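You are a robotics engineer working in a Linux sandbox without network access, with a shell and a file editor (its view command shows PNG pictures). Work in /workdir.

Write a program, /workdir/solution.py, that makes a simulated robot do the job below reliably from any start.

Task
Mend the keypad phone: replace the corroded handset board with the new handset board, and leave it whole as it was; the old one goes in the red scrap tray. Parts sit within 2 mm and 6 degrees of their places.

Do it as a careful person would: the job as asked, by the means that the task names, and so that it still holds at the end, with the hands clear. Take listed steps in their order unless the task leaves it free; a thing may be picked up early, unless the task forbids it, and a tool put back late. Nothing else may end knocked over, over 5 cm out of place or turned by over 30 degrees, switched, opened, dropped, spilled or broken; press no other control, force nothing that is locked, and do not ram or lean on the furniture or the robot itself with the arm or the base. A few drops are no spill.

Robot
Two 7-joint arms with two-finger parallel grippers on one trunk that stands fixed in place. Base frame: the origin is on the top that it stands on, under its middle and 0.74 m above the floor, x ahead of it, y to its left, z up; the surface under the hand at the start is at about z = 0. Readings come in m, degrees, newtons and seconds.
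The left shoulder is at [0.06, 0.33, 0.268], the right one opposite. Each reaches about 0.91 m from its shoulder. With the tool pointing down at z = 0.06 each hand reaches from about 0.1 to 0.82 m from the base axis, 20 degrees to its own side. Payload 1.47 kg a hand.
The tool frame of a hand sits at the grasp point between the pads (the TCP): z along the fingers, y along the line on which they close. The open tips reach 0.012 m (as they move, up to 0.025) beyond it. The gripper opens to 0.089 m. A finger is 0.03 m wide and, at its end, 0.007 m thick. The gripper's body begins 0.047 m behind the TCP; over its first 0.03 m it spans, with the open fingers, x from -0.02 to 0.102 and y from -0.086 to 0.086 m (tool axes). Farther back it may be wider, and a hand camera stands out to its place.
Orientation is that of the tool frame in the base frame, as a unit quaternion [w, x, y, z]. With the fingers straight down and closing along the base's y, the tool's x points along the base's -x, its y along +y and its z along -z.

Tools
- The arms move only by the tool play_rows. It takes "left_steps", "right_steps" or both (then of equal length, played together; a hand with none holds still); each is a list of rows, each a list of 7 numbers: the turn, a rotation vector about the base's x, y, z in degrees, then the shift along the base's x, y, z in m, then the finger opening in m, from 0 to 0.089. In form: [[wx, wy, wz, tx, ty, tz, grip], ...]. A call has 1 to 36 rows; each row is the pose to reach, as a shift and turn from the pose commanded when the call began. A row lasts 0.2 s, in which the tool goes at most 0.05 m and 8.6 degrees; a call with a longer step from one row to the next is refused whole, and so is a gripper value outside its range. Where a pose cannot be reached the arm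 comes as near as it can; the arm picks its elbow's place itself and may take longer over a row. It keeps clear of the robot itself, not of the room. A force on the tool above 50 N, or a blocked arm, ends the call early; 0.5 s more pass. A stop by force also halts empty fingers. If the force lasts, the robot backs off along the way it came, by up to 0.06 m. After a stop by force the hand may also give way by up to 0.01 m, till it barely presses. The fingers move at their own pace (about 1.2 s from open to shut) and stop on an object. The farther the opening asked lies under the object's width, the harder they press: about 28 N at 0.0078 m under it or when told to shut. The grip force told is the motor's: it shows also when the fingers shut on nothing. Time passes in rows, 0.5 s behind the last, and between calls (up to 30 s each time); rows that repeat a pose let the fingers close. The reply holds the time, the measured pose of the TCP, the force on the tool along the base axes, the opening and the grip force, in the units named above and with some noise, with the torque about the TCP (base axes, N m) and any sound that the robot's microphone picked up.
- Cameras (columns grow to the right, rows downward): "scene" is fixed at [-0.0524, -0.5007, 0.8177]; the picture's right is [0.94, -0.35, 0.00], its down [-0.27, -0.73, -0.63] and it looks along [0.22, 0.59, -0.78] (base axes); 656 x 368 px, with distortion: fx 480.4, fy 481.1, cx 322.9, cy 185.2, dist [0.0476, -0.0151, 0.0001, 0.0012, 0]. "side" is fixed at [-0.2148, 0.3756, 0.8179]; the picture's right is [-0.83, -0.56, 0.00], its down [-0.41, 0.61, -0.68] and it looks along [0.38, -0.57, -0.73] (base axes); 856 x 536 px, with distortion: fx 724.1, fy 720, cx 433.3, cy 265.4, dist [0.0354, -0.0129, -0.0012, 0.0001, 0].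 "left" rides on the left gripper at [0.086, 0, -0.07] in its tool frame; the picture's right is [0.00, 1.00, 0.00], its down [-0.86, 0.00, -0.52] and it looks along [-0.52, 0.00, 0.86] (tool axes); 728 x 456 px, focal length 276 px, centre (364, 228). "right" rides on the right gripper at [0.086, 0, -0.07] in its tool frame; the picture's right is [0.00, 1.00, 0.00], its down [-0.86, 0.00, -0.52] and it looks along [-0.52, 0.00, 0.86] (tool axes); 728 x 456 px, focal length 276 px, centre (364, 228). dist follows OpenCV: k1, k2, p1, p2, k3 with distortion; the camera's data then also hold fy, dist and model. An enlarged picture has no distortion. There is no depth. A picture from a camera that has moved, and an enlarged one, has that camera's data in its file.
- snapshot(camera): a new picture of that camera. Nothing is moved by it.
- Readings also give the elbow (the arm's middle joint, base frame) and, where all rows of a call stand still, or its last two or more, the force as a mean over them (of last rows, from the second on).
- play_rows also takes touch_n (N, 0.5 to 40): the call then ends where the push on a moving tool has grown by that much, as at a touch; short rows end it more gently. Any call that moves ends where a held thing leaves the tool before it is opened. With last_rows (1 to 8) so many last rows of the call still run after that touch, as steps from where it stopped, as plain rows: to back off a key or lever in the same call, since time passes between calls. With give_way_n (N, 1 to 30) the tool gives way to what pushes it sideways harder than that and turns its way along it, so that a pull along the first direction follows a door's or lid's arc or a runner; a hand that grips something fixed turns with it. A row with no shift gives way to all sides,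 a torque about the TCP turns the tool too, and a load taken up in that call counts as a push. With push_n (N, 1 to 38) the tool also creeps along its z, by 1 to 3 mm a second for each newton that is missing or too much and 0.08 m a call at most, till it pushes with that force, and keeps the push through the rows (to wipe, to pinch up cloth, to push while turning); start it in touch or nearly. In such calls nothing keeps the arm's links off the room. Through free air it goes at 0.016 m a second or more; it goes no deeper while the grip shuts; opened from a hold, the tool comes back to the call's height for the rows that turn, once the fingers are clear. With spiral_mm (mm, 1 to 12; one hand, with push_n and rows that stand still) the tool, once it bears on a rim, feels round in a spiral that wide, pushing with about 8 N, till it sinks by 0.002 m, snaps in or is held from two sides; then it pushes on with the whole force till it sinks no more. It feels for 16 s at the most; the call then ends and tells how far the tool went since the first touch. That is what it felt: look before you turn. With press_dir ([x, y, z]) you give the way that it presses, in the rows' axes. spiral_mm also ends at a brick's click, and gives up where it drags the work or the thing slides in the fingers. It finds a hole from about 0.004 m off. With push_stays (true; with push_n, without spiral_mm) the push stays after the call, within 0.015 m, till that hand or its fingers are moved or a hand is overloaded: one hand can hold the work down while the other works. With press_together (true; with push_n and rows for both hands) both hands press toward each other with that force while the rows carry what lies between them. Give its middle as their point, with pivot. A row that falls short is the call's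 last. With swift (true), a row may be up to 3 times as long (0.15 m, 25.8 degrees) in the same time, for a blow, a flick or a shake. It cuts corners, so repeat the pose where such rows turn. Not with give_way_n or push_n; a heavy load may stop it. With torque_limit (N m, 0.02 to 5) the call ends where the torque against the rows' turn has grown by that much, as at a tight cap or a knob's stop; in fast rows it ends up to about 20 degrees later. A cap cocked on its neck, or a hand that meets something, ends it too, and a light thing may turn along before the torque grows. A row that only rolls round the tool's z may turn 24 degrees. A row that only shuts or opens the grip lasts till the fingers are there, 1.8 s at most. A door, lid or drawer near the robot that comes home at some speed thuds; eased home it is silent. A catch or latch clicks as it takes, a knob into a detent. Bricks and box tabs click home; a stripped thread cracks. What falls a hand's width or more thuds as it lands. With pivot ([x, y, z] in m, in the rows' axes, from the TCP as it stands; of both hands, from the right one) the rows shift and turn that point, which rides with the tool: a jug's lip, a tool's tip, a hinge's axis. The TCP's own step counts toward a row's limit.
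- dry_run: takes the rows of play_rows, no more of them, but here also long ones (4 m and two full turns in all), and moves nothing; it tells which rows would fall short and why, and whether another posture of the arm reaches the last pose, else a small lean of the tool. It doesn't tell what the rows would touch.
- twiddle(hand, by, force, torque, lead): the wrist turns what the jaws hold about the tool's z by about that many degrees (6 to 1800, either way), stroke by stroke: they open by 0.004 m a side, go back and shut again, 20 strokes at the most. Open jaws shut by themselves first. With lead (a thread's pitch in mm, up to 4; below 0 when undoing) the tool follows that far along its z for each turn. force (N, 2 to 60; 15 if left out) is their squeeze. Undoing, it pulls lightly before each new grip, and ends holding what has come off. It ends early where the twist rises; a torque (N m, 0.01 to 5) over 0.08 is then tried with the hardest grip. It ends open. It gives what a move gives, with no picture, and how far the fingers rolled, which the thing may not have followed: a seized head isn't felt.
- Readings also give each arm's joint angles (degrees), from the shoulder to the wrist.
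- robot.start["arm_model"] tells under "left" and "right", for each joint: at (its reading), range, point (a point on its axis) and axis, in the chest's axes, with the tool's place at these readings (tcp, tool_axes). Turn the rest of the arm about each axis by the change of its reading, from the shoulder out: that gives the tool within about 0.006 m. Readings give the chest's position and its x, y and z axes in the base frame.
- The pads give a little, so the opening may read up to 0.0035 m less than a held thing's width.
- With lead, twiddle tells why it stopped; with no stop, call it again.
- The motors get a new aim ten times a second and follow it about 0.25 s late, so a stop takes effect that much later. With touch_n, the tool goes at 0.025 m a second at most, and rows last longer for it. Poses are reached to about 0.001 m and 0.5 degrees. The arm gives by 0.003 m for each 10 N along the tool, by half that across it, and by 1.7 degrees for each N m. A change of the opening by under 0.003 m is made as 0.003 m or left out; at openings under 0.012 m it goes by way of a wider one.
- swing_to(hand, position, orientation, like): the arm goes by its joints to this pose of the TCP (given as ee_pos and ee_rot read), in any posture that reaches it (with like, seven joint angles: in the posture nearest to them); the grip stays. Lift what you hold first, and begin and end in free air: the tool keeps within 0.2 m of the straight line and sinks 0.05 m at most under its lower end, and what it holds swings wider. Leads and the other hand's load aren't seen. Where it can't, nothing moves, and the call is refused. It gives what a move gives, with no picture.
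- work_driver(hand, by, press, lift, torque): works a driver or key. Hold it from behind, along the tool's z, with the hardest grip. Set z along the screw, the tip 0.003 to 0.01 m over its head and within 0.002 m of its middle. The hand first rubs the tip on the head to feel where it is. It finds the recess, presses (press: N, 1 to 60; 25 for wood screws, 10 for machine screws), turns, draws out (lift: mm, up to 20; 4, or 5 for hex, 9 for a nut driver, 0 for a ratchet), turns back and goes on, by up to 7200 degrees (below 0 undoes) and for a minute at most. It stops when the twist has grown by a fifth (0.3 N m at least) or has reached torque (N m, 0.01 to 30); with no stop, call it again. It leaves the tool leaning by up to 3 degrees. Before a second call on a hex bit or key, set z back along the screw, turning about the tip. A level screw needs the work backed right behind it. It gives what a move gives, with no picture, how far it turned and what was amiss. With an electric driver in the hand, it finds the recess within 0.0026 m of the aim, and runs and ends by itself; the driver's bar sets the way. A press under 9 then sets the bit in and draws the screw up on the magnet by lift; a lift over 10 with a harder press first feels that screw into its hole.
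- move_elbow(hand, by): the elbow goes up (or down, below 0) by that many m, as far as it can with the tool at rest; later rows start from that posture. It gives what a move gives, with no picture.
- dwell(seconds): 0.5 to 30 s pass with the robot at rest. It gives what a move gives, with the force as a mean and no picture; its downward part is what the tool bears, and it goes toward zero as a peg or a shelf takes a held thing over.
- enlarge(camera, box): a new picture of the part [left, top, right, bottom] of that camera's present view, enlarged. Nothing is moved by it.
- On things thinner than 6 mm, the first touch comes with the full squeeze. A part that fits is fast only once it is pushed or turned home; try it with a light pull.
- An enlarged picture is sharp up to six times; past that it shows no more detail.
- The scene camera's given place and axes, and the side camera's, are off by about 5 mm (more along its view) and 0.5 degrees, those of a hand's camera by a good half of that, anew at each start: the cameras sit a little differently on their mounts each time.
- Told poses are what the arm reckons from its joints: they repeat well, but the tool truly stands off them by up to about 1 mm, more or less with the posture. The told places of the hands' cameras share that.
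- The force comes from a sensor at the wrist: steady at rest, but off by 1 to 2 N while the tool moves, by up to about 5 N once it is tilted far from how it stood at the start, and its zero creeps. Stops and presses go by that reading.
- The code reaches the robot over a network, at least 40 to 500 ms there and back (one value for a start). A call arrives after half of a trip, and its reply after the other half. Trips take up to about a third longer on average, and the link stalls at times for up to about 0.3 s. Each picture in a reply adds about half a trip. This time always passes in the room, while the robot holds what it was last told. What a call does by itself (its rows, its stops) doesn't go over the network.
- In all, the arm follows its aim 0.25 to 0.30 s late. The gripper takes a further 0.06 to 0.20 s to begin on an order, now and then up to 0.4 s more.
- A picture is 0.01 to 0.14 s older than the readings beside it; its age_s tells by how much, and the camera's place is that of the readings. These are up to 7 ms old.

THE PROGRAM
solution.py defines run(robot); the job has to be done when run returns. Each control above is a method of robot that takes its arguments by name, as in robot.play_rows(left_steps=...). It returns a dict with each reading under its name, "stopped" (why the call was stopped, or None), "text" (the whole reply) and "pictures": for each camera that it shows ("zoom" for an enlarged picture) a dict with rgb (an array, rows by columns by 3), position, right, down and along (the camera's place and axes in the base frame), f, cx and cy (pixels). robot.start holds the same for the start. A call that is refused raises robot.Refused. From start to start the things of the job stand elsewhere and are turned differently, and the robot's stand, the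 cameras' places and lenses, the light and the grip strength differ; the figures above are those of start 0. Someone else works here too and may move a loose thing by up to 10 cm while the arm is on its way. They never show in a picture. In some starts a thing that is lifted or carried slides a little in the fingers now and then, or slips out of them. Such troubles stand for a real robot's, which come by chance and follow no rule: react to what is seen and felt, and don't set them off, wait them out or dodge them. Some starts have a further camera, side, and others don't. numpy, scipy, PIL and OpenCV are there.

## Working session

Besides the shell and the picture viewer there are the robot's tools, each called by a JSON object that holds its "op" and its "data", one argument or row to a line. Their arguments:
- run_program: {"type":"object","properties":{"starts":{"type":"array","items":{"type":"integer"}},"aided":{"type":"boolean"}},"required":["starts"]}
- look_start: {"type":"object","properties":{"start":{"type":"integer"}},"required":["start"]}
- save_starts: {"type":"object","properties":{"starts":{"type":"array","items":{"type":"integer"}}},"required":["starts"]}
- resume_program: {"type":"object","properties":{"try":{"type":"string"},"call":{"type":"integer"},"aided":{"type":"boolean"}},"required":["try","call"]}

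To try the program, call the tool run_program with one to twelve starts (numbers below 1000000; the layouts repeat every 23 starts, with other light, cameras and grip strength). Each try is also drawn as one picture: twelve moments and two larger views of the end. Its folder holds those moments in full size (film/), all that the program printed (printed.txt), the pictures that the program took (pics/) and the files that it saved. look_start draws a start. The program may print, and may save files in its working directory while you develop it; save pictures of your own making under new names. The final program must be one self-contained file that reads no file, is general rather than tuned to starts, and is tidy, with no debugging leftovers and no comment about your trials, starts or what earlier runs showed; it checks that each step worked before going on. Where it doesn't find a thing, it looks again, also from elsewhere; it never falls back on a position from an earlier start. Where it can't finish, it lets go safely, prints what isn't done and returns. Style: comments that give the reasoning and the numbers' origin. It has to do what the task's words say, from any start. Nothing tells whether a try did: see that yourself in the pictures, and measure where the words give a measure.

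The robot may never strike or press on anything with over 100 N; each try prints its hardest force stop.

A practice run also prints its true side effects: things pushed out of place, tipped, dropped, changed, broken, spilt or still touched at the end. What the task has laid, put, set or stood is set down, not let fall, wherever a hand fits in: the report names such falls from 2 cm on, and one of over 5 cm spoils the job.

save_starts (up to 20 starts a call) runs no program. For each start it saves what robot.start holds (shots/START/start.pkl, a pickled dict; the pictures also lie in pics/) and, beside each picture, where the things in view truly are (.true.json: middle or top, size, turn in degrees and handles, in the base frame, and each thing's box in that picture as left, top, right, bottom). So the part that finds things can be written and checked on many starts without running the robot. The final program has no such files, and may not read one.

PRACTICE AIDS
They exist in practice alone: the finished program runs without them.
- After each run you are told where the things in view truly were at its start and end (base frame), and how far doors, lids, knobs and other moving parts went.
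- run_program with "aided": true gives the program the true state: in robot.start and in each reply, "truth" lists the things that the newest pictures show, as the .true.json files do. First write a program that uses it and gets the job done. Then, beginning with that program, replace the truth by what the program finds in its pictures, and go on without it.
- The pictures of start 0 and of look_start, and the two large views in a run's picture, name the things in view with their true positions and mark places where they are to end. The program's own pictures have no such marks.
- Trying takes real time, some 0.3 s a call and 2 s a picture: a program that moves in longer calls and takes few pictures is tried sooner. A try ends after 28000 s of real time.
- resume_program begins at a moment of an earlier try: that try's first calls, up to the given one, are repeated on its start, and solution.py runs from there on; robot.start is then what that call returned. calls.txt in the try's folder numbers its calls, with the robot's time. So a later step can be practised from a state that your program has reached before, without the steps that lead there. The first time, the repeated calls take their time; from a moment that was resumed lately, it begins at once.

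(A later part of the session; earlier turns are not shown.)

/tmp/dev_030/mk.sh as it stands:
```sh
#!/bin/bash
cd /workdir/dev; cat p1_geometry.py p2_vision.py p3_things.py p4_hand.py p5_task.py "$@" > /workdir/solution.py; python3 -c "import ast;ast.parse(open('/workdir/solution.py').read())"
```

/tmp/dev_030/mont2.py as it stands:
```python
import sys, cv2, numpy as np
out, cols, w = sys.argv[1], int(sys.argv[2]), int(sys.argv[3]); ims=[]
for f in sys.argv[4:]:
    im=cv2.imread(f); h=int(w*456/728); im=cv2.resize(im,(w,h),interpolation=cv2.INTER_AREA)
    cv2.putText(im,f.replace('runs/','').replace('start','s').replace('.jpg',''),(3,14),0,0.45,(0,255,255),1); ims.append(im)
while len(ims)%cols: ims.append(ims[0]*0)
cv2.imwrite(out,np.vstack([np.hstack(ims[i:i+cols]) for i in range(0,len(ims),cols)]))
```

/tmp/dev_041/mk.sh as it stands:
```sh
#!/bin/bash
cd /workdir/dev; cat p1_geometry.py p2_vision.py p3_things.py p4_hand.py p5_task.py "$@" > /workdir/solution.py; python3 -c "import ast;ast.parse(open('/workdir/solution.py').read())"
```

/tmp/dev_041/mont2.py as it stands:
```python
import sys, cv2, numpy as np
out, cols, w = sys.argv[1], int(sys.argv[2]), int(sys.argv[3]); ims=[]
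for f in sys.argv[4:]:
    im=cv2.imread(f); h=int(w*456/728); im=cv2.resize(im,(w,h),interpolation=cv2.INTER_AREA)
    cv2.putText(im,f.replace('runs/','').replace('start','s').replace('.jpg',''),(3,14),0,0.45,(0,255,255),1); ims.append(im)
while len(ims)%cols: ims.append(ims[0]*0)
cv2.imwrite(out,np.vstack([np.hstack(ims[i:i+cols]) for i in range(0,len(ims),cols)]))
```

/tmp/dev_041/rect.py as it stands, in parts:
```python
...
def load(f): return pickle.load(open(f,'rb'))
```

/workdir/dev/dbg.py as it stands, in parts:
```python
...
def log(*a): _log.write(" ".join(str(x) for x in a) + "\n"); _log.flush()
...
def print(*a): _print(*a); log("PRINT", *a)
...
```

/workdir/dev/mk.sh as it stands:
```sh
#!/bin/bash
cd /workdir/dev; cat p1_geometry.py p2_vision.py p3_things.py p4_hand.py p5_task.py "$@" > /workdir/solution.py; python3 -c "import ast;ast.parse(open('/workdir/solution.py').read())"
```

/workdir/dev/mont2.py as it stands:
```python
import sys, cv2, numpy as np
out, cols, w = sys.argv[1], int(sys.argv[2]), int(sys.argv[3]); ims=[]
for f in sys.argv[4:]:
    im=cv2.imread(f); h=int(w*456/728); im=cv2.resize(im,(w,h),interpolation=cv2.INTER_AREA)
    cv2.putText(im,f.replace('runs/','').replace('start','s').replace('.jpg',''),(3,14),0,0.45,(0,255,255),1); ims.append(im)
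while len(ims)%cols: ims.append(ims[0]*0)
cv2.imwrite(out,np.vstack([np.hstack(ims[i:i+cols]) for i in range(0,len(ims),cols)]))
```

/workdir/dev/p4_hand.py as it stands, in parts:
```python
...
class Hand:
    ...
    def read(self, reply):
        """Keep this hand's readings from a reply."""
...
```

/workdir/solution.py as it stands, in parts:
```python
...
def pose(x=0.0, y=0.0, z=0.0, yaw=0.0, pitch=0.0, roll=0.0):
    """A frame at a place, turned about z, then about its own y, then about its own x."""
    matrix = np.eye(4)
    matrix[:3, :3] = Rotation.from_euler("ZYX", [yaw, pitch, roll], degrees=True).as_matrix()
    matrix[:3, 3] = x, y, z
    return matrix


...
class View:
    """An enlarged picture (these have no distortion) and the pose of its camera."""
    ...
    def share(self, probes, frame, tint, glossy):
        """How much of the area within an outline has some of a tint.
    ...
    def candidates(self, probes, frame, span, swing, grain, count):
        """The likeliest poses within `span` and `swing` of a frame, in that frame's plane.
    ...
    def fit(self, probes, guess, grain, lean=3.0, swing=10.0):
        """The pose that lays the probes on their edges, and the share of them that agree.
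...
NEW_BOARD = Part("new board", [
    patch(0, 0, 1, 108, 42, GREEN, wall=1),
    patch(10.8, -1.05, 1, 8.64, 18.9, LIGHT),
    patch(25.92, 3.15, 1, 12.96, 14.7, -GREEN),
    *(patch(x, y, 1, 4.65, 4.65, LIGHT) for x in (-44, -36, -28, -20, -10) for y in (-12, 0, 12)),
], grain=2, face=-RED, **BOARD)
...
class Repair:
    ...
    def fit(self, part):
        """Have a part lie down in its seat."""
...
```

```bash
cd /workdir; for s in 70 125 250 184; do f=runs/055_start$s/log.txt; N=$(grep -n "keypad slipped" $f | head -1 | cut -d: -f1); echo "== $s"; sed -n "$((N-12)),$((N))p" $f | grep -v "misfit\|> settle" | sed 's/ J \[.*//' | cut -c1-190 | tail -7; sed -n "$((N)),$((N+25))p" $f | grep "look.*keypad" | head -2; done; echo; grep -h "slipped" runs/04[256]_*/printed.txt runs/055_*/printed.txt | sort | uniq -c
```

```text
== 70
      #254 t484 r (162.70 179.60 65.80|-0.23 0.00 0.11) F [-0.1, 0.0, -0.8] w32.1 26.1 
    look v255 keypad (162.07 179.03 36.57|-0.28 0.71 -0.29) q 0.88 4
    grip (0.45 -0.10 29.14|0.05 -0.67 0.33)
 > seat (165.56 -0.41 27.20|-0.29 0.00 0.00) 
 > bring_over (165.56 -0.41 27.20|-0.29 0.00 0.00) 
      #256 t486 r (165.00 55.90 65.80|-0.23 -0.34 0.00) F [0.2, 0.1, -0.4] w24.9 0.0 stopped in row 8 (right hand): the held thing left the tool; the commanded pose is now the
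PRINT Trying again: the keypad slipped out of the fingers.
    look v260 keypad None q 0.15 205
    look v264 keypad (164.17 107.91 8.20|-0.01 -1.10 -0.77) q 0.95 4
== 125
 > bring_over (163.67 -0.89 26.20|-0.04 0.00 0.00) 
      #287 t493 r (163.50 -1.20 66.10|-0.11 0.11 0.11) F [0.0, 0.0, -0.3] w31.9 22.8 
    look v288 keypad (163.00 -1.28 37.33|-0.15 0.11 -0.15) q 0.9 4
    grip (0.35 -0.00 28.56|-0.03 -0.01 0.17)
      #289 t494 r (165.00 -0.90 61.10|-0.12 -0.34 0.34) F [0.0, -0.1, -0.1] w31.9 22.5 
      #290 t496 r (164.80 -1.00 61.50|0.34 0.23 0.34) F [0.2, 0.0, 0.4] w22.9 0.2 stopped in row 6 (right hand): the held thing left the tool; the commanded pose is now the
PRINT Trying again: the keypad slipped out of the fingers.
    look v294 keypad (169.00 2.56 28.43|7.10 -5.17 -0.72) q 0.88 4
    look v296 keypad (169.17 2.63 28.61|7.27 -5.14 -0.89) q 0.9 4
== 250
      #55 t101 r (163.40 0.40 60.10|-0.00 -0.11 0.11) F [-0.2, 0.3, -0.1] w31.7 26.0  head pan, tilt: [-10.7, 70.6]
      #56 t103 r (163.40 1.00 66.10|0.00 0.00 -0.00) F [-0.2, 0.3, -0.1] w31.7 26.5  head pan, tilt: [-10.7, 70.6]
    look v057 keypad (163.88 0.94 37.73|0.06 -0.45 -0.03) q 0.9 4
    grip (-0.15 0.01 28.34|-0.03 0.47 0.09)
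 > bring_over (163.74 179.71 6.42|-0.22 0.00 0.00) 
      #58 t106 r (163.80 179.40 65.30|-0.00 0.46 -0.23) F [-0.4, -0.1, 0.0] w25.2 0.0 stopped in row 11 (right hand): the held thing left the tool; the commanded pose is now th head pan, til
PRINT Trying again: the keypad slipped out of the fingers.
    look v064 keypad None q 0.4 205
    look v068 keypad (165.30 153.88 15.28|1.58 -1.56 -0.41) q 0.93 4
== 184
      #267 t444 r (163.30 0.70 61.40|-0.00 -0.23 0.34) F [0.5, 0.3, 0.3] w32.0 17.4 
      #268 t446 r (163.30 0.50 62.30|0.11 -0.34 0.34) F [0.1, 0.5, 0.4] w32.0 16.7 
      #269 t448 r (163.10 0.70 61.60|-0.34 -0.34 0.23) F [0.1, 0.0, 0.1] w32.0 17.3 
      #270 t450 r (163.70 -1.10 61.80|0.11 -0.34 0.34) F [0.0, 0.3, 0.1] w32.0 17.3 
      #271 t451 r (162.70 0.30 62.00|-0.23 -0.34 0.23) F [-0.1, 0.4, 0.3] w32.0 16.8 
      #272 t452 r (167.80 -2.50 63.20|1.14 -0.35 0.34) F [0.1, 0.2, 0.0] w25.3 0.0 stopped in row 4 (right hand): the held thing left the tool; the commanded pose is now the
PRINT Trying again: the keypad slipped out of the fingers.
    look v276 keypad (168.80 -5.65 29.88|2.56 -3.64 -0.46) q 0.9 4
    look v278 keypad (168.93 -5.65 29.69|2.56 -3.61 -0.43) q 0.9 4

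      2 Trying again: the front cover slipped out of the fingers.
      5 Trying again: the keypad slipped out of the fingers.
      7 Trying again: the receiver capsule slipped out of the fingers.
```

```bash
cd /workdir; python3 - <<'E'
import re,glob,collections,numpy as np
Q=collections.defaultdict(list); N=collections.defaultdict(list)
for f in sorted(glob.glob('runs/055_*/log.txt')):
    s=f.split('start')[1].split('/')[0]; L=open(f).read().split('\n')
    for i,l in enumerate(L):
        m=re.match(r"\s+look (v\d+) ([a-z' ]+) (None|\(.*\)) q ([\d.]+) (\d+)",l)
        if m:
            held=L[i+1].strip().startswith('grip') or L[i+2].strip().startswith('grip') and 'misfit' in L[i+1]
            (N if m[3]=='None' else Q)[m[2]+(' held' if held else '')].append((float(m[4]),s,m[1]))
        m=re.match(r'\s+cal (v\d+).*\[(.*)\]',l)
        if m: Q['cal'].append((max(map(float,m[2].split(','))),s,m[1]))
for k,v in Q.items(): v.sort(); print(k,len(v),'med',v[len(v)//2][0],v[:4])
print('NONE')
for k,v in N.items(): v.sort(); print(k,len(v),v[-8:])
E
grep -h "heard" runs/055_*/log.txt | sed 's/.*heard/heard/; s/ J \[.*//' | cut -c1-70 | sort | uniq -c
```

```text
cal 24 med 1.0 [(0.96, '125', 'v009'), (0.96, '154', 'v127'), (0.96, '258', 'v009'), (1.0, '125', 'v160')]
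cream rest 112 med 1.0 [(0.85, '125', 'v037'), (0.97, '234', 'v035'), (1.0, '125', 'v013'), (1.0, '125', 'v015')]
front cover 119 med 0.87 [(0.67, '234', 'v064'), (0.78, '184', 'v315'), (0.83, '125', 'v331'), (0.84, '234', 'v026')]
front cover held 68 med 0.83 [(0.71, '234', 'v086'), (0.73, '125', 'v068'), (0.74, '198', 'v274'), (0.75, '130', 'v033')]
keypad 121 med 0.9 [(0.82, '206', 'v258'), (0.85, '157', 'v256'), (0.85, '206', 'v047'), (0.85, '206', 'v061')]
keypad held 72 med 0.9 [(0.82, '206', 'v053'), (0.82, '206', 'v262'), (0.82, '221', 'v127'), (0.82, '221', 'v129')]
display 96 med 1.0 [(0.83, '206', 'v234'), (0.86, '250', 'v253'), (0.92, '206', 'v068'), (0.94, '154', 'v217')]
display held 64 med 0.97 [(0.81, '206', 'v074'), (0.86, '206', 'v238'), (0.86, '250', 'v257'), (0.89, '184', 'v239')]
receiver capsule 120 med 1.0 [(0.95, '125', 'v135'), (0.95, '125', 'v153'), (0.95, '154', 'v195'), (0.95, '184', 'v103')]
receiver capsule held 82 med 0.95 [(0.82, '130', 'v199'), (0.91, '125', 'v143'), (0.91, '125', 'v145'), (0.91, '125', 'v233')]
red scrap tray 36 med 1.0 [(0.75, '221', 'v206'), (0.75, '221', 'v225'), (0.75, '250', 'v162'), (0.8, '221', 'v204')]
corroded board 36 med 0.94 [(0.83, '154', 'v138'), (0.83, '206', 'v137'), (0.83, '234', 'v189'), (0.86, '184', 'v136')]
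corroded board held 24 med 0.78 [(0.69, '154', 'v142'), (0.69, '221', 'v215'), (0.69, '221', 'v217'), (0.72, '157', 'v145')]
tray's end 24 med 1.0 [(1.0, '125', 'v178'), (1.0, '125', 'v181'), (1.0, '130', 'v146'), (1.0, '130', 'v149')]
new board 85 med 0.93 [(0.72, '154', 'v246'), (0.76, '198', 'v238'), (0.76, '206', 'v253'), (0.76, '234', 'v295')]
new board held 42 med 0.91 [(0.84, '157', 'v171'), (0.85, '234', 'v222'), (0.85, '258', 'v169'), (0.86, '125', 'v203')]
NONE
front cover 2 [(0.27, '234', 'v037'), (0.28, '125', 'v039')]
new board 2 [(0.31, '184', 'v280'), (0.32, '125', 'v298')]
keypad 3 [(0.15, '70', 'v260'), (0.4, '250', 'v064'), (0.57, '221', 'v064')]
     12 heard: pop
     12 heard: snap
```

View /workdir/runs/055_start234/film.png

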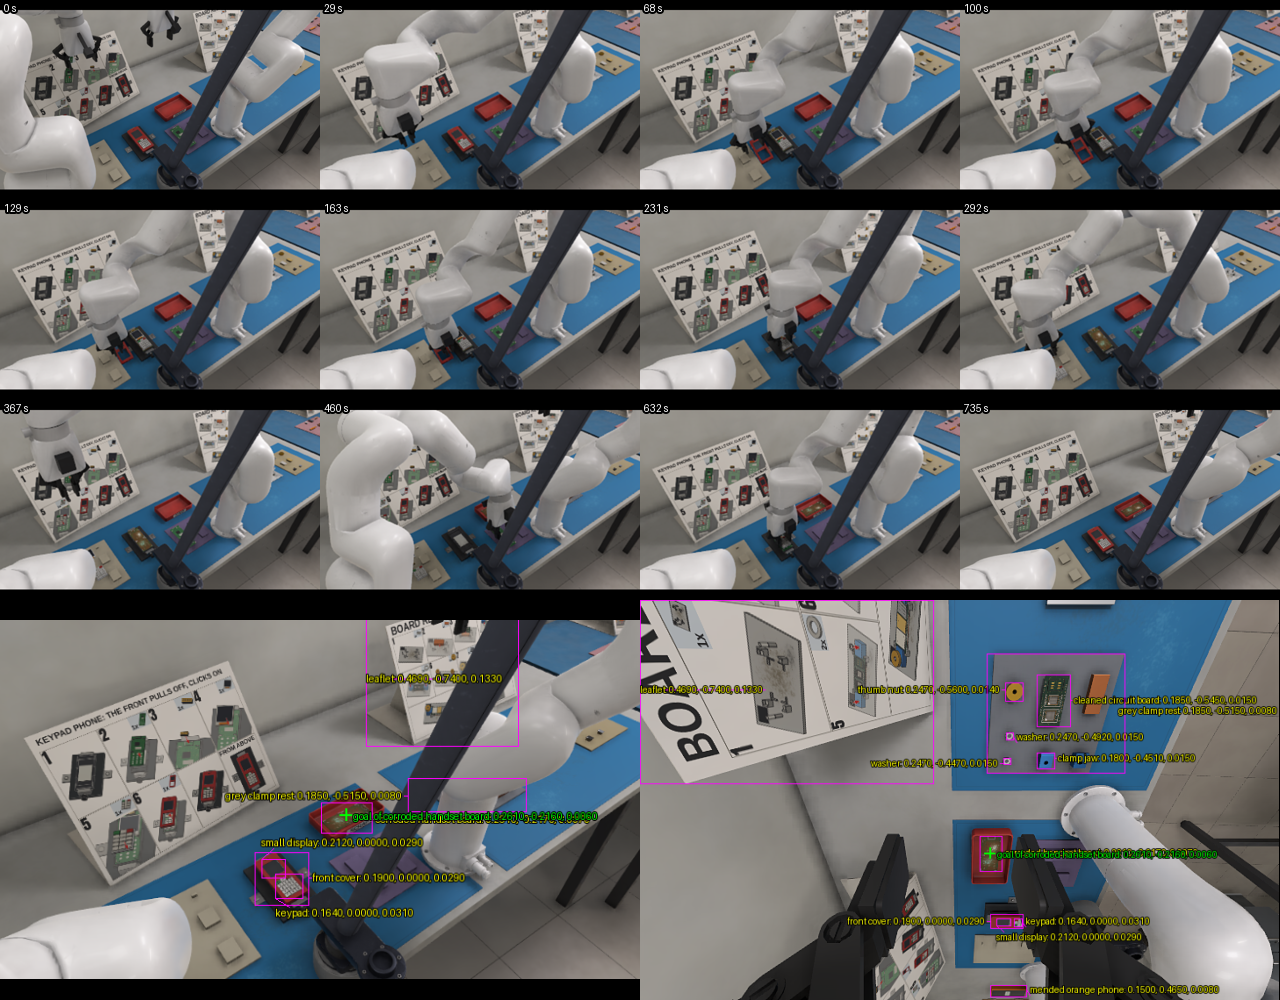

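```bash
cd /workdir; dev/mk.sh; cmp solution.py /tmp/final_047.py && echo same; awk 'length>100' solution.py | wc -l; grep -n -i -E "trial|debug|development|truth|aided|open\(|imwrite|pickle" solution.py; md5sum solution.py
```

```text
same
0
f87fd0716c0813ec70c03fd9764dcf23  solution.py
```

{"op": "run_program", "data": {
  "starts": [79,80,81,82,83,84,85,86,87,88,89,90],
  "aided": false
}}

```text
start 79: the program ran to its end; ended at 618 s after 320 calls; force stops 0; side effects: none; picture: runs/056_start79/film.png
truly, at the start (base frame, m): new handset board middle [0.052, -0.146, 0.015], turned -92.0 degrees; keypad middle [0.163, 0.0, 0.031], turned -90.0 degrees; small display middle [0.211, 0.0, 0.029], turned -90.0 degrees; front cover middle [0.19, 0.0, 0.029], turned -90.0 degrees; scrap top [0.268, -0.143, 0.006], turned -102.0 degrees; leaflet middle [0.459, -0.096, 0.133], turned -95.0 degrees; cream cover rest middle [0.185, 0.185, 0.008], turned -90.0 degrees; red scrap tray middle [0.268, -0.143, 0.015], turned -102.0 degrees; washer middle [0.247, -0.447, 0.015], turned -90.0 degrees; washer middle [0.247, -0.492, 0.015], turned -90.0 degrees; clamp jaw middle [0.18, -0.451, 0.015], turned -90.0 degrees
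truly, at the end (base frame, m): new handset board middle [0.19, 0.0, 0.027], turned -90.0 degrees; keypad middle [0.164, 0.0, 0.031], turned -90.0 degrees; small display middle [0.212, 0.0, 0.029], turned -90.0 degrees; receiver capsule middle [0.24, 0.0, 0.029], turned -90.0 degrees; front cover middle [0.19, 0.0, 0.029], turned -90.0 degrees; corroded handset board middle [0.267, -0.144, 0.007], turned 168.0 degrees; scrap top [0.268, -0.143, 0.006], turned -102.0 degrees; washer middle [0.247, -0.492, 0.015], turned -90.0 degrees; thumb nut middle [0.247, -0.56, 0.014], turned -90.0 degrees; washer middle [0.247, -0.447, 0.015], turned -90.0 degrees; cleaned circuit board middle [0.185, -0.545, 0.015], turned -90.0 degrees; brown return box right front ear middle [0.271, 0.631, 0.002], turned to -0.0 degrees (shut 90.0, open 0.0); leaflet middle [0.469, -0.74, 0.133], turned -90.0 degrees; clamp jaw middle [0.18, -0.451, 0.015], turned -90.0 degrees; grey clamp rest middle [0.185, -0.515, 0.008], turned -90.0 degrees; mended orange phone middle [0.15, 0.465, 0.008], turned -90.0 degrees
truly, parts that move: brown return box right front ear turns from 90 (shut) to 0 (open) degrees: -0 at the start, -0 to -0 on the way, -0 at the end; brown return box inner wall turns from 90 (shut) to 0 (open) degrees: -0 at the start, -0 to -0 on the way, -0 at the end; brown return box right side turns from 90 (shut) to 0 (open) degrees: 0 at the start, 0 to 0 on the way, 0 at the end; brown return box left front ear turns from 90 (shut) to 0 (open) degrees: -0 at the start, -0 to -0 on the way, -0 at the end

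start 80: the program ran to its end; ended at 653 s after 343 calls; force stops 0; side effects: none; picture: runs/056_start80/film.png
truly, at the start (base frame, m): new handset board middle [0.079, -0.15, 0.015], turned -94.0 degrees; keypad middle [0.163, 0.0, 0.031], turned -90.0 degrees; small display middle [0.211, 0.0, 0.029], turned -90.0 degrees; front cover middle [0.19, 0.0, 0.029], turned -90.0 degrees; scrap top [0.248, -0.181, 0.006], turned -88.0 degrees; leaflet middle [0.474, 0.015, 0.133], turned -83.0 degrees; red scrap tray middle [0.248, -0.181, 0.015], turned -88.0 degrees; washer middle [0.247, -0.447, 0.015], turned -90.0 degrees; washer middle [0.247, -0.492, 0.015], turned -90.0 degrees; clamp jaw middle [0.18, -0.451, 0.015], turned -90.0 degrees; thumb nut middle [0.247, -0.56, 0.014], turned -90.0 degrees; grey clamp rest middle [0.185, -0.515, 0.008], turned -90.0 degrees; clamp jaw middle [0.12, -0.451, 0.015], turned -90.0 degrees; cleaned circuit board middle [0.185, -0.545, 0.015], turned -90.0 degrees
truly, at the end (base frame, m): new handset board middle [0.19, 0.0, 0.027], turned -90.0 degrees; keypad middle [0.164, 0.0, 0.031], turned -90.0 degrees; small display middle [0.212, 0.0, 0.029], turned -90.0 degrees; receiver capsule middle [0.24, 0.0, 0.029], turned -90.0 degrees; front cover middle [0.19, 0.0, 0.029], turned -90.0 degrees; corroded handset board middle [0.248, -0.182, 0.007], turned -178.0 degrees; scrap top [0.248, -0.181, 0.006], turned -88.0 degrees; washer middle [0.247, -0.492, 0.015], turned -90.0 degrees; thumb nut middle [0.247, -0.56, 0.014], turned -90.0 degrees; washer middle [0.247, -0.447, 0.015], turned -90.0 degrees; cleaned circuit board middle [0.185, -0.545, 0.015], turned -90.0 degrees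; leaflet middle [0.469, -0.74, 0.133], turned -90.0 degrees; clamp jaw middle [0.18, -0.451, 0.015], turned -90.0 degrees; grey clamp rest middle [0.185, -0.515, 0.008], turned -90.0 degrees; copper heat sink middle [0.12, -0.555, 0.012], turned -90.0 degrees; clamp jaw middle [0.12, -0.451, 0.015], turned -90.0 degrees
Trying again: the keypad slipped out of the fingers.

start 81: the program ran to its end; ended at 582 s after 327 calls; force stops 0; side effects: none; picture: runs/056_start81/film.png
truly, at the start (base frame, m): new handset board middle [0.092, -0.117, 0.015], turned -102.0 degrees; keypad middle [0.163, 0.0, 0.031], turned -90.0 degrees; small display middle [0.211, 0.0, 0.029], turned -90.0 degrees; front cover middle [0.19, 0.0, 0.029], turned -90.0 degrees; scrap top [0.245, -0.2, 0.006], turned -79.0 degrees; leaflet middle [0.463, -0.102, 0.133], turned -85.0 degrees; red scrap tray middle [0.245, -0.2, 0.015], turned -79.0 degrees; cream cover rest middle [0.185, 0.185, 0.008], turned -90.0 degrees; clamp jaw middle [0.18, -0.451, 0.015], turned -90.0 degrees; purple board rest middle [0.084, -0.155, 0.008], turned -102.0 degrees; clamp jaw middle [0.12, -0.451, 0.015], turned -90.0 degrees
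truly, at the end (base frame, m): new handset board middle [0.19, 0.0, 0.027], turned -90.0 degrees; keypad middle [0.163, 0.0, 0.031], turned -90.0 degrees; small display middle [0.211, -0.001, 0.029], turned -90.0 degrees; receiver capsule middle [0.239, 0.0, 0.029], turned -90.0 degrees; front cover middle [0.19, 0.0, 0.029], turned -90.0 degrees; corroded handset board middle [0.245, -0.202, 0.007], turned -169.0 degrees; scrap top [0.245, -0.2, 0.006], turned -79.0 degrees; washer middle [0.247, -0.492, 0.015], turned -90.0 degrees; thumb nut middle [0.247, -0.56, 0.014], turned -90.0 degrees; washer middle [0.247, -0.447, 0.015], turned -90.0 degrees; cleaned circuit board middle [0.185, -0.545, 0.015], turned -90.0 degrees; leaflet middle [0.469, -0.74, 0.133], turned -90.0 degrees; clamp jaw middle [0.18, -0.451, 0.015], turned -90.0 degrees; grey clamp rest middle [0.185, -0.515, 0.008], turned -90.0 degrees; mended orange phone middle [0.15, 0.465, 0.008], turned -90.0 degrees; copper heat sink middle [0.12, -0.555, 0.012], turned -90.0 degrees
Trying another grip: the new board does not show between the fingers.
Trying another grip: the new board does not show between the fingers.

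start 82: the program ran to its end; ended at 606 s after 334 calls; force stops 0; side effects: none; picture: runs/056_start82/film.png
truly, at the start (base frame, m): new handset board middle [0.077, -0.13, 0.015], turned -105.0 degrees; keypad middle [0.163, 0.0, 0.031], turned -90.0 degrees; small display middle [0.211, 0.0, 0.029], turned -90.0 degrees; front cover middle [0.19, 0.0, 0.029], turned -90.0 degrees; scrap top [0.241, -0.185, 0.006], turned -103.0 degrees; leaflet middle [0.478, 0.077, 0.133], turned -89.0 degrees; red scrap tray middle [0.241, -0.185, 0.015], turned -103.0 degrees; washer middle [0.247, -0.447, 0.015], turned -90.0 degrees; cream cover rest middle [0.185, 0.185, 0.008], turned -90.0 degrees; clamp jaw middle [0.18, -0.451, 0.015], turned -90.0 degrees; thumb nut middle [0.247, -0.56, 0.014], turned -90.0 degrees; grey clamp rest middle [0.185, -0.515, 0.008], turned -90.0 degrees
truly, at the end (base frame, m): new handset board middle [0.19, 0.0, 0.027], turned -90.0 degrees; keypad middle [0.163, 0.0, 0.031], turned -90.0 degrees; small display middle [0.211, 0.0, 0.029], turned -90.0 degrees; receiver capsule middle [0.239, 0.0, 0.029], turned -91.0 degrees; front cover middle [0.19, 0.0, 0.029], turned -90.0 degrees; corroded handset board middle [0.241, -0.186, 0.007], turned 168.0 degrees; scrap top [0.241, -0.185, 0.006], turned -103.0 degrees; washer middle [0.247, -0.492, 0.015], turned -90.0 degrees; thumb nut middle [0.247, -0.56, 0.014], turned -90.0 degrees; washer middle [0.247, -0.447, 0.015], turned -90.0 degrees; cleaned circuit board middle [0.185, -0.545, 0.015], turned -90.0 degrees; brown return box right front ear middle [0.271, 0.631, 0.002], turned to -0.0 degrees (shut 90.0, open 0.0); leaflet middle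 [0.469, -0.74, 0.133], turned -90.0 degrees; clamp jaw middle [0.18, -0.451, 0.015], turned -90.0 degrees; grey clamp rest middle [0.185, -0.515, 0.008], turned -90.0 degrees; mended orange phone middle [0.15, 0.465, 0.008], turned -90.0 degrees
truly, parts that move: brown return box right front ear turns from 90 (shut) to 0 (open) degrees: -0 at the start, -0 to -0 on the way, -0 at the end; brown return box inner wall turns from 90 (shut) to 0 (open) degrees: -0 at the start, -0 to -0 on the way, -0 at the end; brown return box wall top turns from 90 (shut) to 0 (open) degrees: -0 at the start, -0 to -0 on the way, -0 at the end; brown return box front wall turns from 90 (shut) to 0 (open) degrees: -0 at the start, -0 to -0 on the way, -0 at the end; brown return box left front ear turns from 90 (shut) to 0 (open) degrees: -0 at the start, -0 to -0 on the way, -0 at the end
Trying another grip: the fingers do not get down round the display.
Trying again: the display slipped out of the fingers.

start 83: the program ran to its end; ended at 569 s after 297 calls; force stops 0; side effects: none; picture: runs/056_start83/film.png
truly, at the start (base frame, m): new handset board middle [0.116, -0.129, 0.015], turned -89.0 degrees; keypad middle [0.163, 0.0, 0.031], turned -90.0 degrees; small display middle [0.211, 0.0, 0.029], turned -90.0 degrees; front cover middle [0.19, 0.0, 0.029], turned -90.0 degrees; scrap top [0.31, -0.042, 0.006], turned -86.0 degrees; leaflet middle [0.483, 0.099, 0.133], turned -92.0 degrees; red scrap tray middle [0.31, -0.042, 0.015], turned -86.0 degrees; cream cover rest middle [0.185, 0.185, 0.008], turned -90.0 degrees
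truly, at the end (base frame, m): new handset board middle [0.19, 0.0, 0.027], turned -90.0 degrees; keypad middle [0.163, 0.0, 0.031], turned -90.0 degrees; small display middle [0.212, 0.0, 0.029], turned -90.0 degrees; receiver capsule middle [0.24, -0.001, 0.029], turned -90.0 degrees; front cover middle [0.19, 0.0, 0.029], turned -90.0 degrees; corroded handset board middle [0.31, -0.043, 0.007], turned -176.0 degrees; scrap top [0.31, -0.042, 0.006], turned -86.0 degrees; washer middle [0.247, -0.492, 0.015], turned -90.0 degrees; thumb nut middle [0.247, -0.56, 0.014], turned -90.0 degrees; washer middle [0.247, -0.447, 0.015], turned -90.0 degrees; cleaned circuit board middle [0.185, -0.545, 0.015], turned -90.0 degrees; brown return box right front ear middle [0.271, 0.631, 0.002], turned to -0.0 degrees (shut 90.0, open 0.0); leaflet middle [0.469, -0.74, 0.133], turned -90.0 degrees; clamp jaw middle [0.18, -0.451, 0.015], turned -90.0 degrees; grey clamp rest middle [0.185, -0.515, 0.008], turned -90.0 degrees; mended orange phone middle [0.15, 0.465, 0.008], turned -90.0 degrees
truly, parts that move: brown return box right front ear turns from 90 (shut) to 0 (open) degrees: -0 at the start, -0 to -0 on the way, -0 at the end; brown return box inner wall turns from 90 (shut) to 0 (open) degrees: -0 at the start, -0 to -0 on the way, -0 at the end; brown return box wall top turns from 90 (shut) to 0 (open) degrees: -0 at the start, -0 to -0 on the way, -0 at the end; brown return box front wall turns from 90 (shut) to 0 (open) degrees: -0 at the start, -0 to -0 on the way, -0 at the end; brown return box right side turns from 90 (shut) to 0 (open) degrees: 0 at the start, 0 to 0 on the way, 0 at the end

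start 84: the program ran to its end; ended at 602 s after 333 calls; force stops 0; side effects: none; picture: runs/056_start84/film.png
truly, at the start (base frame, m): new handset board middle [0.08, -0.133, 0.015], turned -95.0 degrees; keypad middle [0.163, 0.0, 0.031], turned -90.0 degrees; small display middle [0.211, 0.0, 0.029], turned -90.0 degrees; front cover middle [0.19, 0.0, 0.029], turned -90.0 degrees; scrap top [0.266, -0.225, 0.006], turned -97.0 degrees; leaflet middle [0.489, 0.012, 0.133], turned -96.0 degrees; red scrap tray middle [0.266, -0.225, 0.015], turned -97.0 degrees; clamp jaw middle [0.18, -0.451, 0.015], turned -90.0 degrees; cream cover rest middle [0.185, 0.185, 0.008], turned -90.0 degrees; thumb nut middle [0.247, -0.56, 0.014], turned -90.0 degrees; grey clamp rest middle [0.185, -0.515, 0.008], turned -90.0 degrees; clamp jaw middle [0.12, -0.451, 0.015], turned -90.0 degrees; cleaned circuit board middle [0.185, -0.545, 0.015], turned -90.0 degrees
truly, at the end (base frame, m): new handset board middle [0.19, 0.0, 0.027], turned -90.0 degrees; keypad middle [0.163, 0.0, 0.031], turned -90.0 degrees; small display middle [0.212, 0.0, 0.029], turned -90.0 degrees; receiver capsule middle [0.24, 0.0, 0.029], turned -91.0 degrees; front cover middle [0.19, 0.0, 0.029], turned -90.0 degrees; corroded handset board middle [0.265, -0.226, 0.007], turned 173.0 degrees; scrap top [0.265, -0.225, 0.006], turned -97.0 degrees; washer middle [0.247, -0.492, 0.015], turned -90.0 degrees; thumb nut middle [0.247, -0.56, 0.014], turned -90.0 degrees; washer middle [0.247, -0.447, 0.015], turned -90.0 degrees; cleaned circuit board middle [0.185, -0.545, 0.015], turned -90.0 degrees; brown return box right front ear middle [0.271, 0.631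, 0.002], turned to -0.0 degrees (shut 90.0, open 0.0); leaflet middle [0.469, -0.74, 0.133], turned -90.0 degrees; clamp jaw middle [0.18, -0.451, 0.015], turned -90.0 degrees; grey clamp rest middle [0.185, -0.515, 0.008], turned -90.0 degrees; mended orange phone middle [0.15, 0.465, 0.008], turned -90.0 degrees
truly, parts that move: brown return box right front ear turns from 90 (shut) to 0 (open) degrees: -0 at the start, -0 to -0 on the way, -0 at the end; brown return box inner wall turns from 90 (shut) to 0 (open) degrees: -0 at the start, -0 to -0 on the way, -0 at the end; brown return box wall top turns from 90 (shut) to 0 (open) degrees: -0 at the start, -0 to -0 on the way, -0 at the end; brown return box front wall turns from 90 (shut) to 0 (open) degrees: -0 at the start, -0 to -0 on the way, -0 at the end; brown return box right side turns from 90 (shut) to 0 (open) degrees: 0 at the start, 0 to 0 on the way, 0 at the end; brown return box left front ear turns from 90 (shut) to 0 (open) degrees: -0 at the start, -0 to -0 on the way, -0 at the end

start 85: the program ran to its end; ended at 630 s after 289 calls; force stops 0; side effects: none; picture: runs/056_start85/film.png
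truly, at the start (base frame, m): new handset board middle [0.056, -0.118, 0.015], turned -86.0 degrees; keypad middle [0.163, 0.0, 0.031], turned -90.0 degrees; small display middle [0.211, 0.0, 0.029], turned -90.0 degrees; front cover middle [0.19, 0.0, 0.029], turned -90.0 degrees; scrap top [0.24, -0.193, 0.006], turned -91.0 degrees; leaflet middle [0.462, -0.091, 0.133], turned -90.0 degrees; red scrap tray middle [0.24, -0.193, 0.015], turned -91.0 degrees; washer middle [0.247, -0.447, 0.015], turned -90.0 degrees; cream cover rest middle [0.185, 0.185, 0.008], turned -90.0 degrees; washer middle [0.247, -0.492, 0.015], turned -90.0 degrees; clamp jaw middle [0.18, -0.451, 0.015], turned -90.0 degrees; grey clamp rest middle [0.185, -0.515, 0.008], turned -90.0 degrees; clamp jaw middle [0.12, -0.451, 0.015], turned -90.0 degrees; cleaned circuit board middle [0.185, -0.545, 0.015], turned -90.0 degrees
truly, at the end (base frame, m): new handset board middle [0.19, 0.0, 0.027], turned -90.0 degrees; keypad middle [0.163, 0.0, 0.031], turned -90.0 degrees; small display middle [0.211, -0.001, 0.029], turned -90.0 degrees; receiver capsule middle [0.239, -0.001, 0.029], turned -90.0 degrees; front cover middle [0.19, 0.0, 0.029], turned -90.0 degrees; corroded handset board middle [0.241, -0.194, 0.007], turned 179.0 degrees; scrap top [0.24, -0.193, 0.006], turned -91.0 degrees; washer middle [0.247, -0.492, 0.015], turned -90.0 degrees; thumb nut middle [0.247, -0.56, 0.014], turned -90.0 degrees; washer middle [0.247, -0.447, 0.015], turned -90.0 degrees; cleaned circuit board middle [0.185, -0.545, 0.015], turned -90.0 degrees; brown return box right front ear middle [0.271, 0.631, 0.002], turned to -0.0 degrees (shut 90.0, open 0.0); leaflet middle [0.469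, -0.74, 0.133], turned -90.0 degrees; clamp jaw middle [0.18, -0.451, 0.015], turned -90.0 degrees; grey clamp rest middle [0.185, -0.515, 0.008], turned -90.0 degrees; mended orange phone middle [0.15, 0.465, 0.008], turned -90.0 degrees
truly, parts that move: brown return box right front ear turns from 90 (shut) to 0 (open) degrees: -0 at the start, -0 to -0 on the way, -0 at the end; brown return box inner wall turns from 90 (shut) to 0 (open) degrees: -0 at the start, -0 to -0 on the way, -0 at the end; brown return box wall top turns from 90 (shut) to 0 (open) degrees: -0 at the start, -0 to -0 on the way, -0 at the end; brown return box front wall turns from 90 (shut) to 0 (open) degrees: -0 at the start, -0 to -0 on the way, -0 at the end; brown return box left front ear turns from 90 (shut) to 0 (open) degrees: -0 at the start, -0 to -0 on the way, -0 at the end

start 86: the program ran to its end; ended at 606 s after 296 calls; force stops 0; side effects: none; picture: runs/056_start86/film.png
truly, at the start (base frame, m): new handset board middle [0.111, -0.131, 0.015], turned -110.0 degrees; keypad middle [0.163, 0.0, 0.031], turned -90.0 degrees; small display middle [0.211, 0.0, 0.029], turned -90.0 degrees; front cover middle [0.19, 0.0, 0.029], turned -90.0 degrees; scrap top [0.268, -0.158, 0.006], turned -108.0 degrees; leaflet middle [0.467, 0.001, 0.133], turned -85.0 degrees; red scrap tray middle [0.268, -0.158, 0.015], turned -108.0 degrees; cream cover rest middle [0.185, 0.185, 0.008], turned -90.0 degrees; purple board rest middle [0.098, -0.167, 0.008], turned -110.0 degrees
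truly, at the end (base frame, m): new handset board middle [0.19, 0.0, 0.027], turned -90.0 degrees; keypad middle [0.164, 0.001, 0.031], turned -90.0 degrees; small display middle [0.212, 0.0, 0.029], turned -90.0 degrees; receiver capsule middle [0.24, 0.0, 0.029], turned -89.0 degrees; front cover middle [0.19, 0.0, 0.029], turned -90.0 degrees; corroded handset board middle [0.267, -0.158, 0.007], turned 162.0 degrees; scrap top [0.268, -0.158, 0.006], turned -108.0 degrees; washer middle [0.247, -0.492, 0.015], turned -90.0 degrees; thumb nut middle [0.247, -0.56, 0.014], turned -90.0 degrees; washer middle [0.247, -0.447, 0.015], turned -90.0 degrees; cleaned circuit board middle [0.185, -0.545, 0.015], turned -90.0 degrees; brown return box right front ear middle [0.271, 0.631, 0.002], turned to -0.0 degrees (shut 90.0, open 0.0); leaflet middle [0.469, -0.74, 0.133], turned -90.0 degrees; clamp jaw middle [0.18, -0.451, 0.015], turned -90.0 degrees; grey clamp rest middle [0.185, -0.515, 0.008], turned -90.0 degrees; mended orange phone middle [0.15, 0.465, 0.008], turned -90.0 degrees
truly, parts that move: brown return box right front ear turns from 90 (shut) to 0 (open) degrees: -0 at the start, -0 to -0 on the way, -0 at the end; brown return box inner wall turns from 90 (shut) to 0 (open) degrees: -0 at the start, -0 to -0 on the way, -0 at the end; brown return box wall top turns from 90 (shut) to 0 (open) degrees: -0 at the start, -0 to -0 on the way, -0 at the end; brown return box front wall turns from 90 (shut) to 0 (open) degrees: -0 at the start, -0 to -0 on the way, -0 at the end; brown return box right side turns from 90 (shut) to 0 (open) degrees: 0 at the start, 0 to 0 on the way, 0 at the end

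start 87: the program ran to its end; ended at 542 s after 321 calls; force stops 0; side effects: none; picture: runs/056_start87/film.png
truly, at the start (base frame, m): new handset board middle [0.064, -0.138, 0.015], turned -98.0 degrees; keypad middle [0.163, 0.0, 0.031], turned -90.0 degrees; small display middle [0.211, 0.0, 0.029], turned -90.0 degrees; front cover middle [0.19, 0.0, 0.029], turned -90.0 degrees; scrap top [0.261, -0.174, 0.006], turned -112.0 degrees; leaflet middle [0.466, 0.094, 0.133], turned -94.0 degrees; red scrap tray middle [0.261, -0.174, 0.015], turned -112.0 degrees; clamp jaw middle [0.18, -0.451, 0.015], turned -90.0 degrees; thumb nut middle [0.247, -0.56, 0.014], turned -90.0 degrees; cream cover rest middle [0.185, 0.185, 0.008], turned -90.0 degrees; grey clamp rest middle [0.185, -0.515, 0.008], turned -90.0 degrees; cleaned circuit board middle [0.185, -0.545, 0.015], turned -90.0 degrees; leaflet middle [0.469, -0.74, 0.133], turned -90.0 degrees; clamp jaw middle [0.12, -0.451, 0.015], turned -90.0 degrees
truly, at the end (base frame, m): new handset board middle [0.19, 0.0, 0.027], turned -90.0 degrees; keypad middle [0.163, 0.001, 0.031], turned -90.0 degrees; small display middle [0.212, 0.0, 0.029], turned -90.0 degrees; receiver capsule middle [0.24, 0.0, 0.029], turned -90.0 degrees; front cover middle [0.19, 0.0, 0.029], turned -90.0 degrees; corroded handset board middle [0.26, -0.175, 0.007], turned 158.0 degrees; scrap top [0.261, -0.174, 0.006], turned -112.0 degrees; washer middle [0.247, -0.492, 0.015], turned -90.0 degrees; thumb nut middle [0.247, -0.56, 0.014], turned -90.0 degrees; washer middle [0.247, -0.447, 0.015], turned -90.0 degrees; cleaned circuit board middle [0.185, -0.545, 0.015], turned -90.0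 degrees; leaflet middle [0.469, -0.74, 0.133], turned -90.0 degrees; clamp jaw middle [0.18, -0.451, 0.015], turned -90.0 degrees; grey clamp rest middle [0.185, -0.515, 0.008], turned -90.0 degrees; brown return box inner wall middle [0.15, 0.577, 0.002], turned to -0.0 degrees (shut 90.0, open 0.0); copper heat sink middle [0.12, -0.555, 0.012], turned -90.0 degrees
truly, parts that move: brown return box inner wall turns from 90 (shut) to 0 (open) degrees: -0 at the start, -0 to -0 on the way, -0 at the end; brown return box wall top turns from 90 (shut) to 0 (open) degrees: -0 at the start, -0 to -0 on the way, -0 at the end; brown return box front wall turns from 90 (shut) to 0 (open) degrees: -0 at the start, -0 to -0 on the way, -0 at the end; brown return box right side turns from 90 (shut) to 0 (open) degrees: 0 at the start, 0 to 0 on the way, 0 at the end; brown return box left front ear turns from 90 (shut) to 0 (open) degrees: -0 at the start, -0 to -0 on the way, -0 at the end

start 88: the program ran to its end; ended at 534 s after 310 calls; force stops 0; side effects: none; picture: runs/056_start88/film.png
truly, at the start (base frame, m): new handset board middle [0.106, -0.13, 0.015], turned -98.0 degrees; keypad middle [0.163, 0.0, 0.031], turned -90.0 degrees; small display middle [0.211, 0.0, 0.029], turned -90.0 degrees; front cover middle [0.19, 0.0, 0.029], turned -90.0 degrees; scrap top [0.275, -0.165, 0.006], turned -73.0 degrees; leaflet middle [0.46, 0.002, 0.133], turned -92.0 degrees; red scrap tray middle [0.275, -0.165, 0.015], turned -73.0 degrees; washer middle [0.247, -0.447, 0.015], turned -90.0 degrees; cream cover rest middle [0.185, 0.185, 0.008], turned -90.0 degrees; washer middle [0.247, -0.492, 0.015], turned -90.0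 degrees; clamp jaw middle [0.18, -0.451, 0.015], turned -90.0 degrees; purple board rest middle [0.101, -0.168, 0.008], turned -98.0 degrees; thumb nut middle [0.247, -0.56, 0.014], turned -90.0 degrees; clamp jaw middle [0.12, -0.451, 0.015], turned -90.0 degrees; grey clamp rest middle [0.185, -0.515, 0.008], turned -90.0 degrees; cleaned circuit board middle [0.185, -0.545, 0.015], turned -90.0 degrees
truly, at the end (base frame, m): new handset board middle [0.19, 0.0, 0.027], turned -90.0 degrees; keypad middle [0.163, 0.0, 0.031], turned -90.0 degrees; small display middle [0.212, 0.0, 0.029], turned -90.0 degrees; receiver capsule middle [0.239, 0.0, 0.029], turned -90.0 degrees; front cover middle [0.19, 0.0, 0.029], turned -90.0 degrees; corroded handset board middle [0.276, -0.166, 0.007], turned -163.0 degrees; scrap top [0.275, -0.165, 0.006], turned -73.0 degrees; washer middle [0.247, -0.492, 0.015], turned -90.0 degrees; thumb nut middle [0.247, -0.56, 0.014], turned -90.0 degrees; washer middle [0.247, -0.447, 0.015], turned -90.0 degrees; cleaned circuit board middle [0.185, -0.545, 0.015], turned -90.0 degrees; leaflet middle [0.469, -0.74, 0.133], turned -90.0 degrees; brown return box right front ear middle [0.271, 0.631, 0.002], turned to -0.0 degrees (shut 90.0, open 0.0); clamp jaw middle [0.18, -0.451, 0.015], turned -90.0 degrees; grey clamp rest middle [0.185, -0.515, 0.008], turned -90.0 degrees; brown return box inner wall middle [0.15, 0.577, 0.002], turned to -0.0 degrees (shut 90.0, open 0.0)
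truly, parts that move: brown return box inner wall turns from 90 (shut) to 0 (open) degrees: -0 at the start, -0 to -0 on the way, -0 at the end; brown return box wall top turns from 90 (shut) to 0 (open) degrees: -0 at the start, -0 to -0 on the way, -0 at the end; brown return box front wall turns from 90 (shut) to 0 (open) degrees: -0 at the start, -0 to -0 on the way, -0 at the end; brown return box left front ear turns from 90 (shut) to 0 (open) degrees: -0 at the start, -0 to -0 on the way, -0 at the end; brown return box right front ear turns from 90 (shut) to 0 (open) degrees: -0 at the start, -0 to -0 on the way, -0 at the end
Trying another grip: the right hand was stopped: stopped in row 1 (right hand): the held thing left the tool; the commanded pose is now the measured one.

start 89: the program ran to its end; ended at 569 s after 303 calls; force stops 0; side effects: none; picture: runs/056_start89/film.png
truly, at the start (base frame, m): new handset board middle [0.072, -0.141, 0.015], turned -94.0 degrees; keypad middle [0.163, 0.0, 0.031], turned -90.0 degrees; small display middle [0.211, 0.0, 0.029], turned -90.0 degrees; front cover middle [0.19, 0.0, 0.029], turned -90.0 degrees; scrap top [0.234, -0.153, 0.006], turned -78.0 degrees; leaflet middle [0.467, -0.009, 0.133], turned -86.0 degrees; red scrap tray middle [0.234, -0.153, 0.015], turned -78.0 degrees; cream cover rest middle [0.185, 0.185, 0.008], turned -90.0 degrees; clamp jaw middle [0.18, -0.451, 0.015], turned -90.0 degrees
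truly, at the end (base frame, m): new handset board middle [0.19, 0.0, 0.027], turned -90.0 degrees; keypad middle [0.163, 0.0, 0.031], turned -90.0 degrees; small display middle [0.212, 0.001, 0.029], turned -90.0 degrees; receiver capsule middle [0.239, 0.001, 0.029], turned -90.0 degrees; front cover middle [0.19, 0.0, 0.029], turned -90.0 degrees; corroded handset board middle [0.235, -0.153, 0.007], turned -168.0 degrees; scrap top [0.234, -0.153, 0.006], turned -78.0 degrees; washer middle [0.247, -0.492, 0.015], turned -90.0 degrees; thumb nut middle [0.247, -0.56, 0.014], turned -90.0 degrees; washer middle [0.247, -0.447, 0.015], turned -90.0 degrees; cleaned circuit board middle [0.185, -0.545, 0.015], turned -90.0 degrees; leaflet middle [0.469, -0.74, 0.133], turned -90.0 degrees; brown return box right front ear middle [0.271, 0.631, 0.002], turned to -0.0 degrees (shut 90.0, open 0.0); clamp jaw middle [0.18, -0.451, 0.015], turned -90.0 degrees; grey clamp rest middle [0.185, -0.515, 0.008], turned -90.0 degrees; mended orange phone middle [0.15, 0.465, 0.008], turned -90.0 degrees
truly, parts that move: brown return box right front ear turns from 90 (shut) to 0 (open) degrees: -0 at the start, -0 to -0 on the way, -0 at the end; brown return box inner wall turns from 90 (shut) to 0 (open) degrees: -0 at the start, -0 to -0 on the way, -0 at the end; brown return box wall top turns from 90 (shut) to 0 (open) degrees: -0 at the start, -0 to -0 on the way, -0 at the end; brown return box front wall turns from 90 (shut) to 0 (open) degrees: -0 at the start, -0 to -0 on the way, -0 at the end; brown return box right side turns from 90 (shut) to 0 (open) degrees: 0 at the start, 0 to 0 on the way, 0 at the end

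start 90: the program ran to its end; ended at 677 s after 352 calls; force stops 0; side effects: none; picture: runs/056_start90/film.png
truly, at the start (base frame, m): new handset board middle [0.047, -0.147, 0.015], turned -92.0 degrees; keypad middle [0.163, 0.0, 0.031], turned -90.0 degrees; small display middle [0.211, 0.0, 0.029], turned -90.0 degrees; front cover middle [0.19, 0.0, 0.029], turned -90.0 degrees; scrap top [0.25, -0.231, 0.006], turned -124.0 degrees; leaflet middle [0.472, 0.074, 0.133], turned -95.0 degrees; red scrap tray middle [0.25, -0.231, 0.015], turned -124.0 degrees; washer middle [0.247, -0.447, 0.015], turned -90.0 degrees; washer middle [0.247, -0.492, 0.015], turned -90.0 degrees; clamp jaw middle [0.18, -0.451, 0.015], turned -90.0 degrees; thumb nut middle [0.247, -0.56, 0.014], turned -90.0 degrees; cream cover rest middle [0.185, 0.185, 0.008], turned -90.0 degrees; grey clamp rest middle [0.185, -0.515, 0.008], turned -90.0 degrees; clamp jaw middle [0.12, -0.451, 0.015], turned -90.0 degrees; cleaned circuit board middle [0.185, -0.545, 0.015], turned -90.0 degrees
truly, at the end (base frame, m): new handset board middle [0.19, 0.0, 0.027], turned -90.0 degrees; keypad middle [0.164, 0.0, 0.031], turned -90.0 degrees; small display middle [0.212, 0.0, 0.029], turned -90.0 degrees; receiver capsule middle [0.24, 0.0, 0.029], turned -90.0 degrees; front cover middle [0.19, 0.0, 0.029], turned -90.0 degrees; corroded handset board middle [0.25, -0.231, 0.007], turned 146.0 degrees; scrap top [0.25, -0.231, 0.006], turned -124.0 degrees; washer middle [0.247, -0.492, 0.015], turned -90.0 degrees; thumb nut middle [0.247, -0.56, 0.014], turned -90.0 degrees; washer middle [0.247, -0.447, 0.015], turned -90.0 degrees; cleaned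 circuit board middle [0.185, -0.545, 0.015], turned -90.0 degrees; brown return box right front ear middle [0.271, 0.631, 0.002], turned to -0.0 degrees (shut 90.0, open 0.0); leaflet middle [0.469, -0.74, 0.133], turned -90.0 degrees; clamp jaw middle [0.18, -0.451, 0.015], turned -90.0 degrees; grey clamp rest middle [0.185, -0.515, 0.008], turned -90.0 degrees; mended orange phone middle [0.15, 0.465, 0.008], turned -90.0 degrees
truly, parts that move: brown return box right front ear turns from 90 (shut) to 0 (open) degrees: -0 at the start, -0 to -0 on the way, -0 at the end; brown return box inner wall turns from 90 (shut) to 0 (open) degrees: -0 at the start, -0 to -0 on the way, -0 at the end; brown return box front wall turns from 90 (shut) to 0 (open) degrees: -0 at the start, -0 to -0 on the way, -0 at the end; brown return box right side turns from 90 (shut) to 0 (open) degrees: 0 at the start, 0 to 0 on the way, 0 at the end; brown return box left front ear turns from 90 (shut) to 0 (open) degrees: -0 at the start, -0 to -0 on the way, -0 at the end
Trying again: the receiver capsule does not go into its seat.
```

```bash
cd /workdir; cat > /tmp/c81.py <<'E'
import sys, json, glob, numpy as np, cv2
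sys.path.insert(0,'/workdir')
from solution import *
def pic(f):
    d=json.load(open(f+'.json')); d['rgb']=cv2.imread(f+'.png')[...,::-1].copy(); return d
for f in sorted(glob.glob('runs/056_start81/pics/*_zoom.json')):
    d=json.load(open(f))
    if d['position'][1]<-.1 and d['position'][2]<.13 and d['position'][0]<.22:
        v=View(pic(f[:-5]),np.eye(4)); T=NEW_BOARD; g=pose(92,-117,14,-12)
        seen,q=max((v.fit(T.probes,c,2) for c in [g,*v.candidates(T.probes,g,10,15,2,3)]),key=itemgetter(1))
        print(f[-13:-5],d['position'],seen[:3,3].round(1),round(q,2),'share',v.share(T.probes,seen,T.face,True).round(2))
E
python3 /tmp/c81.py; L=""; for s in 79 80 81 82 83 84 85 86 87 88 89 90; do L="$L $(ls runs/056_start$s/pics/*zoom.png | tail -1)"; done; python3 dev/mont2.py /tmp/ends.png 4 400 $L
```

```text
202_zoom [0.1904, -0.1376, 0.1174] [  94.6 -114.6   12.5] 1.0 share 0.81
206_zoom [0.1907, -0.1383, 0.0883] [  94.6 -114.6   12.3] 0.9 share 0.34
210_zoom [0.1895, -0.1369, 0.1165] [  94.5 -114.7   12.4] 1.0 share 0.81
216_zoom [0.1793, -0.1356, 0.0881] [  94.5 -114.5   12.4] 0.91 share 0.48
220_zoom [0.1904, -0.1364, 0.1153] [  94.7 -114.5   12.3] 1.0 share 0.79
225_zoom [0.1698, -0.1338, 0.1236] [  95.2 -114.7   13.3] 1.0 share 0.87
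```

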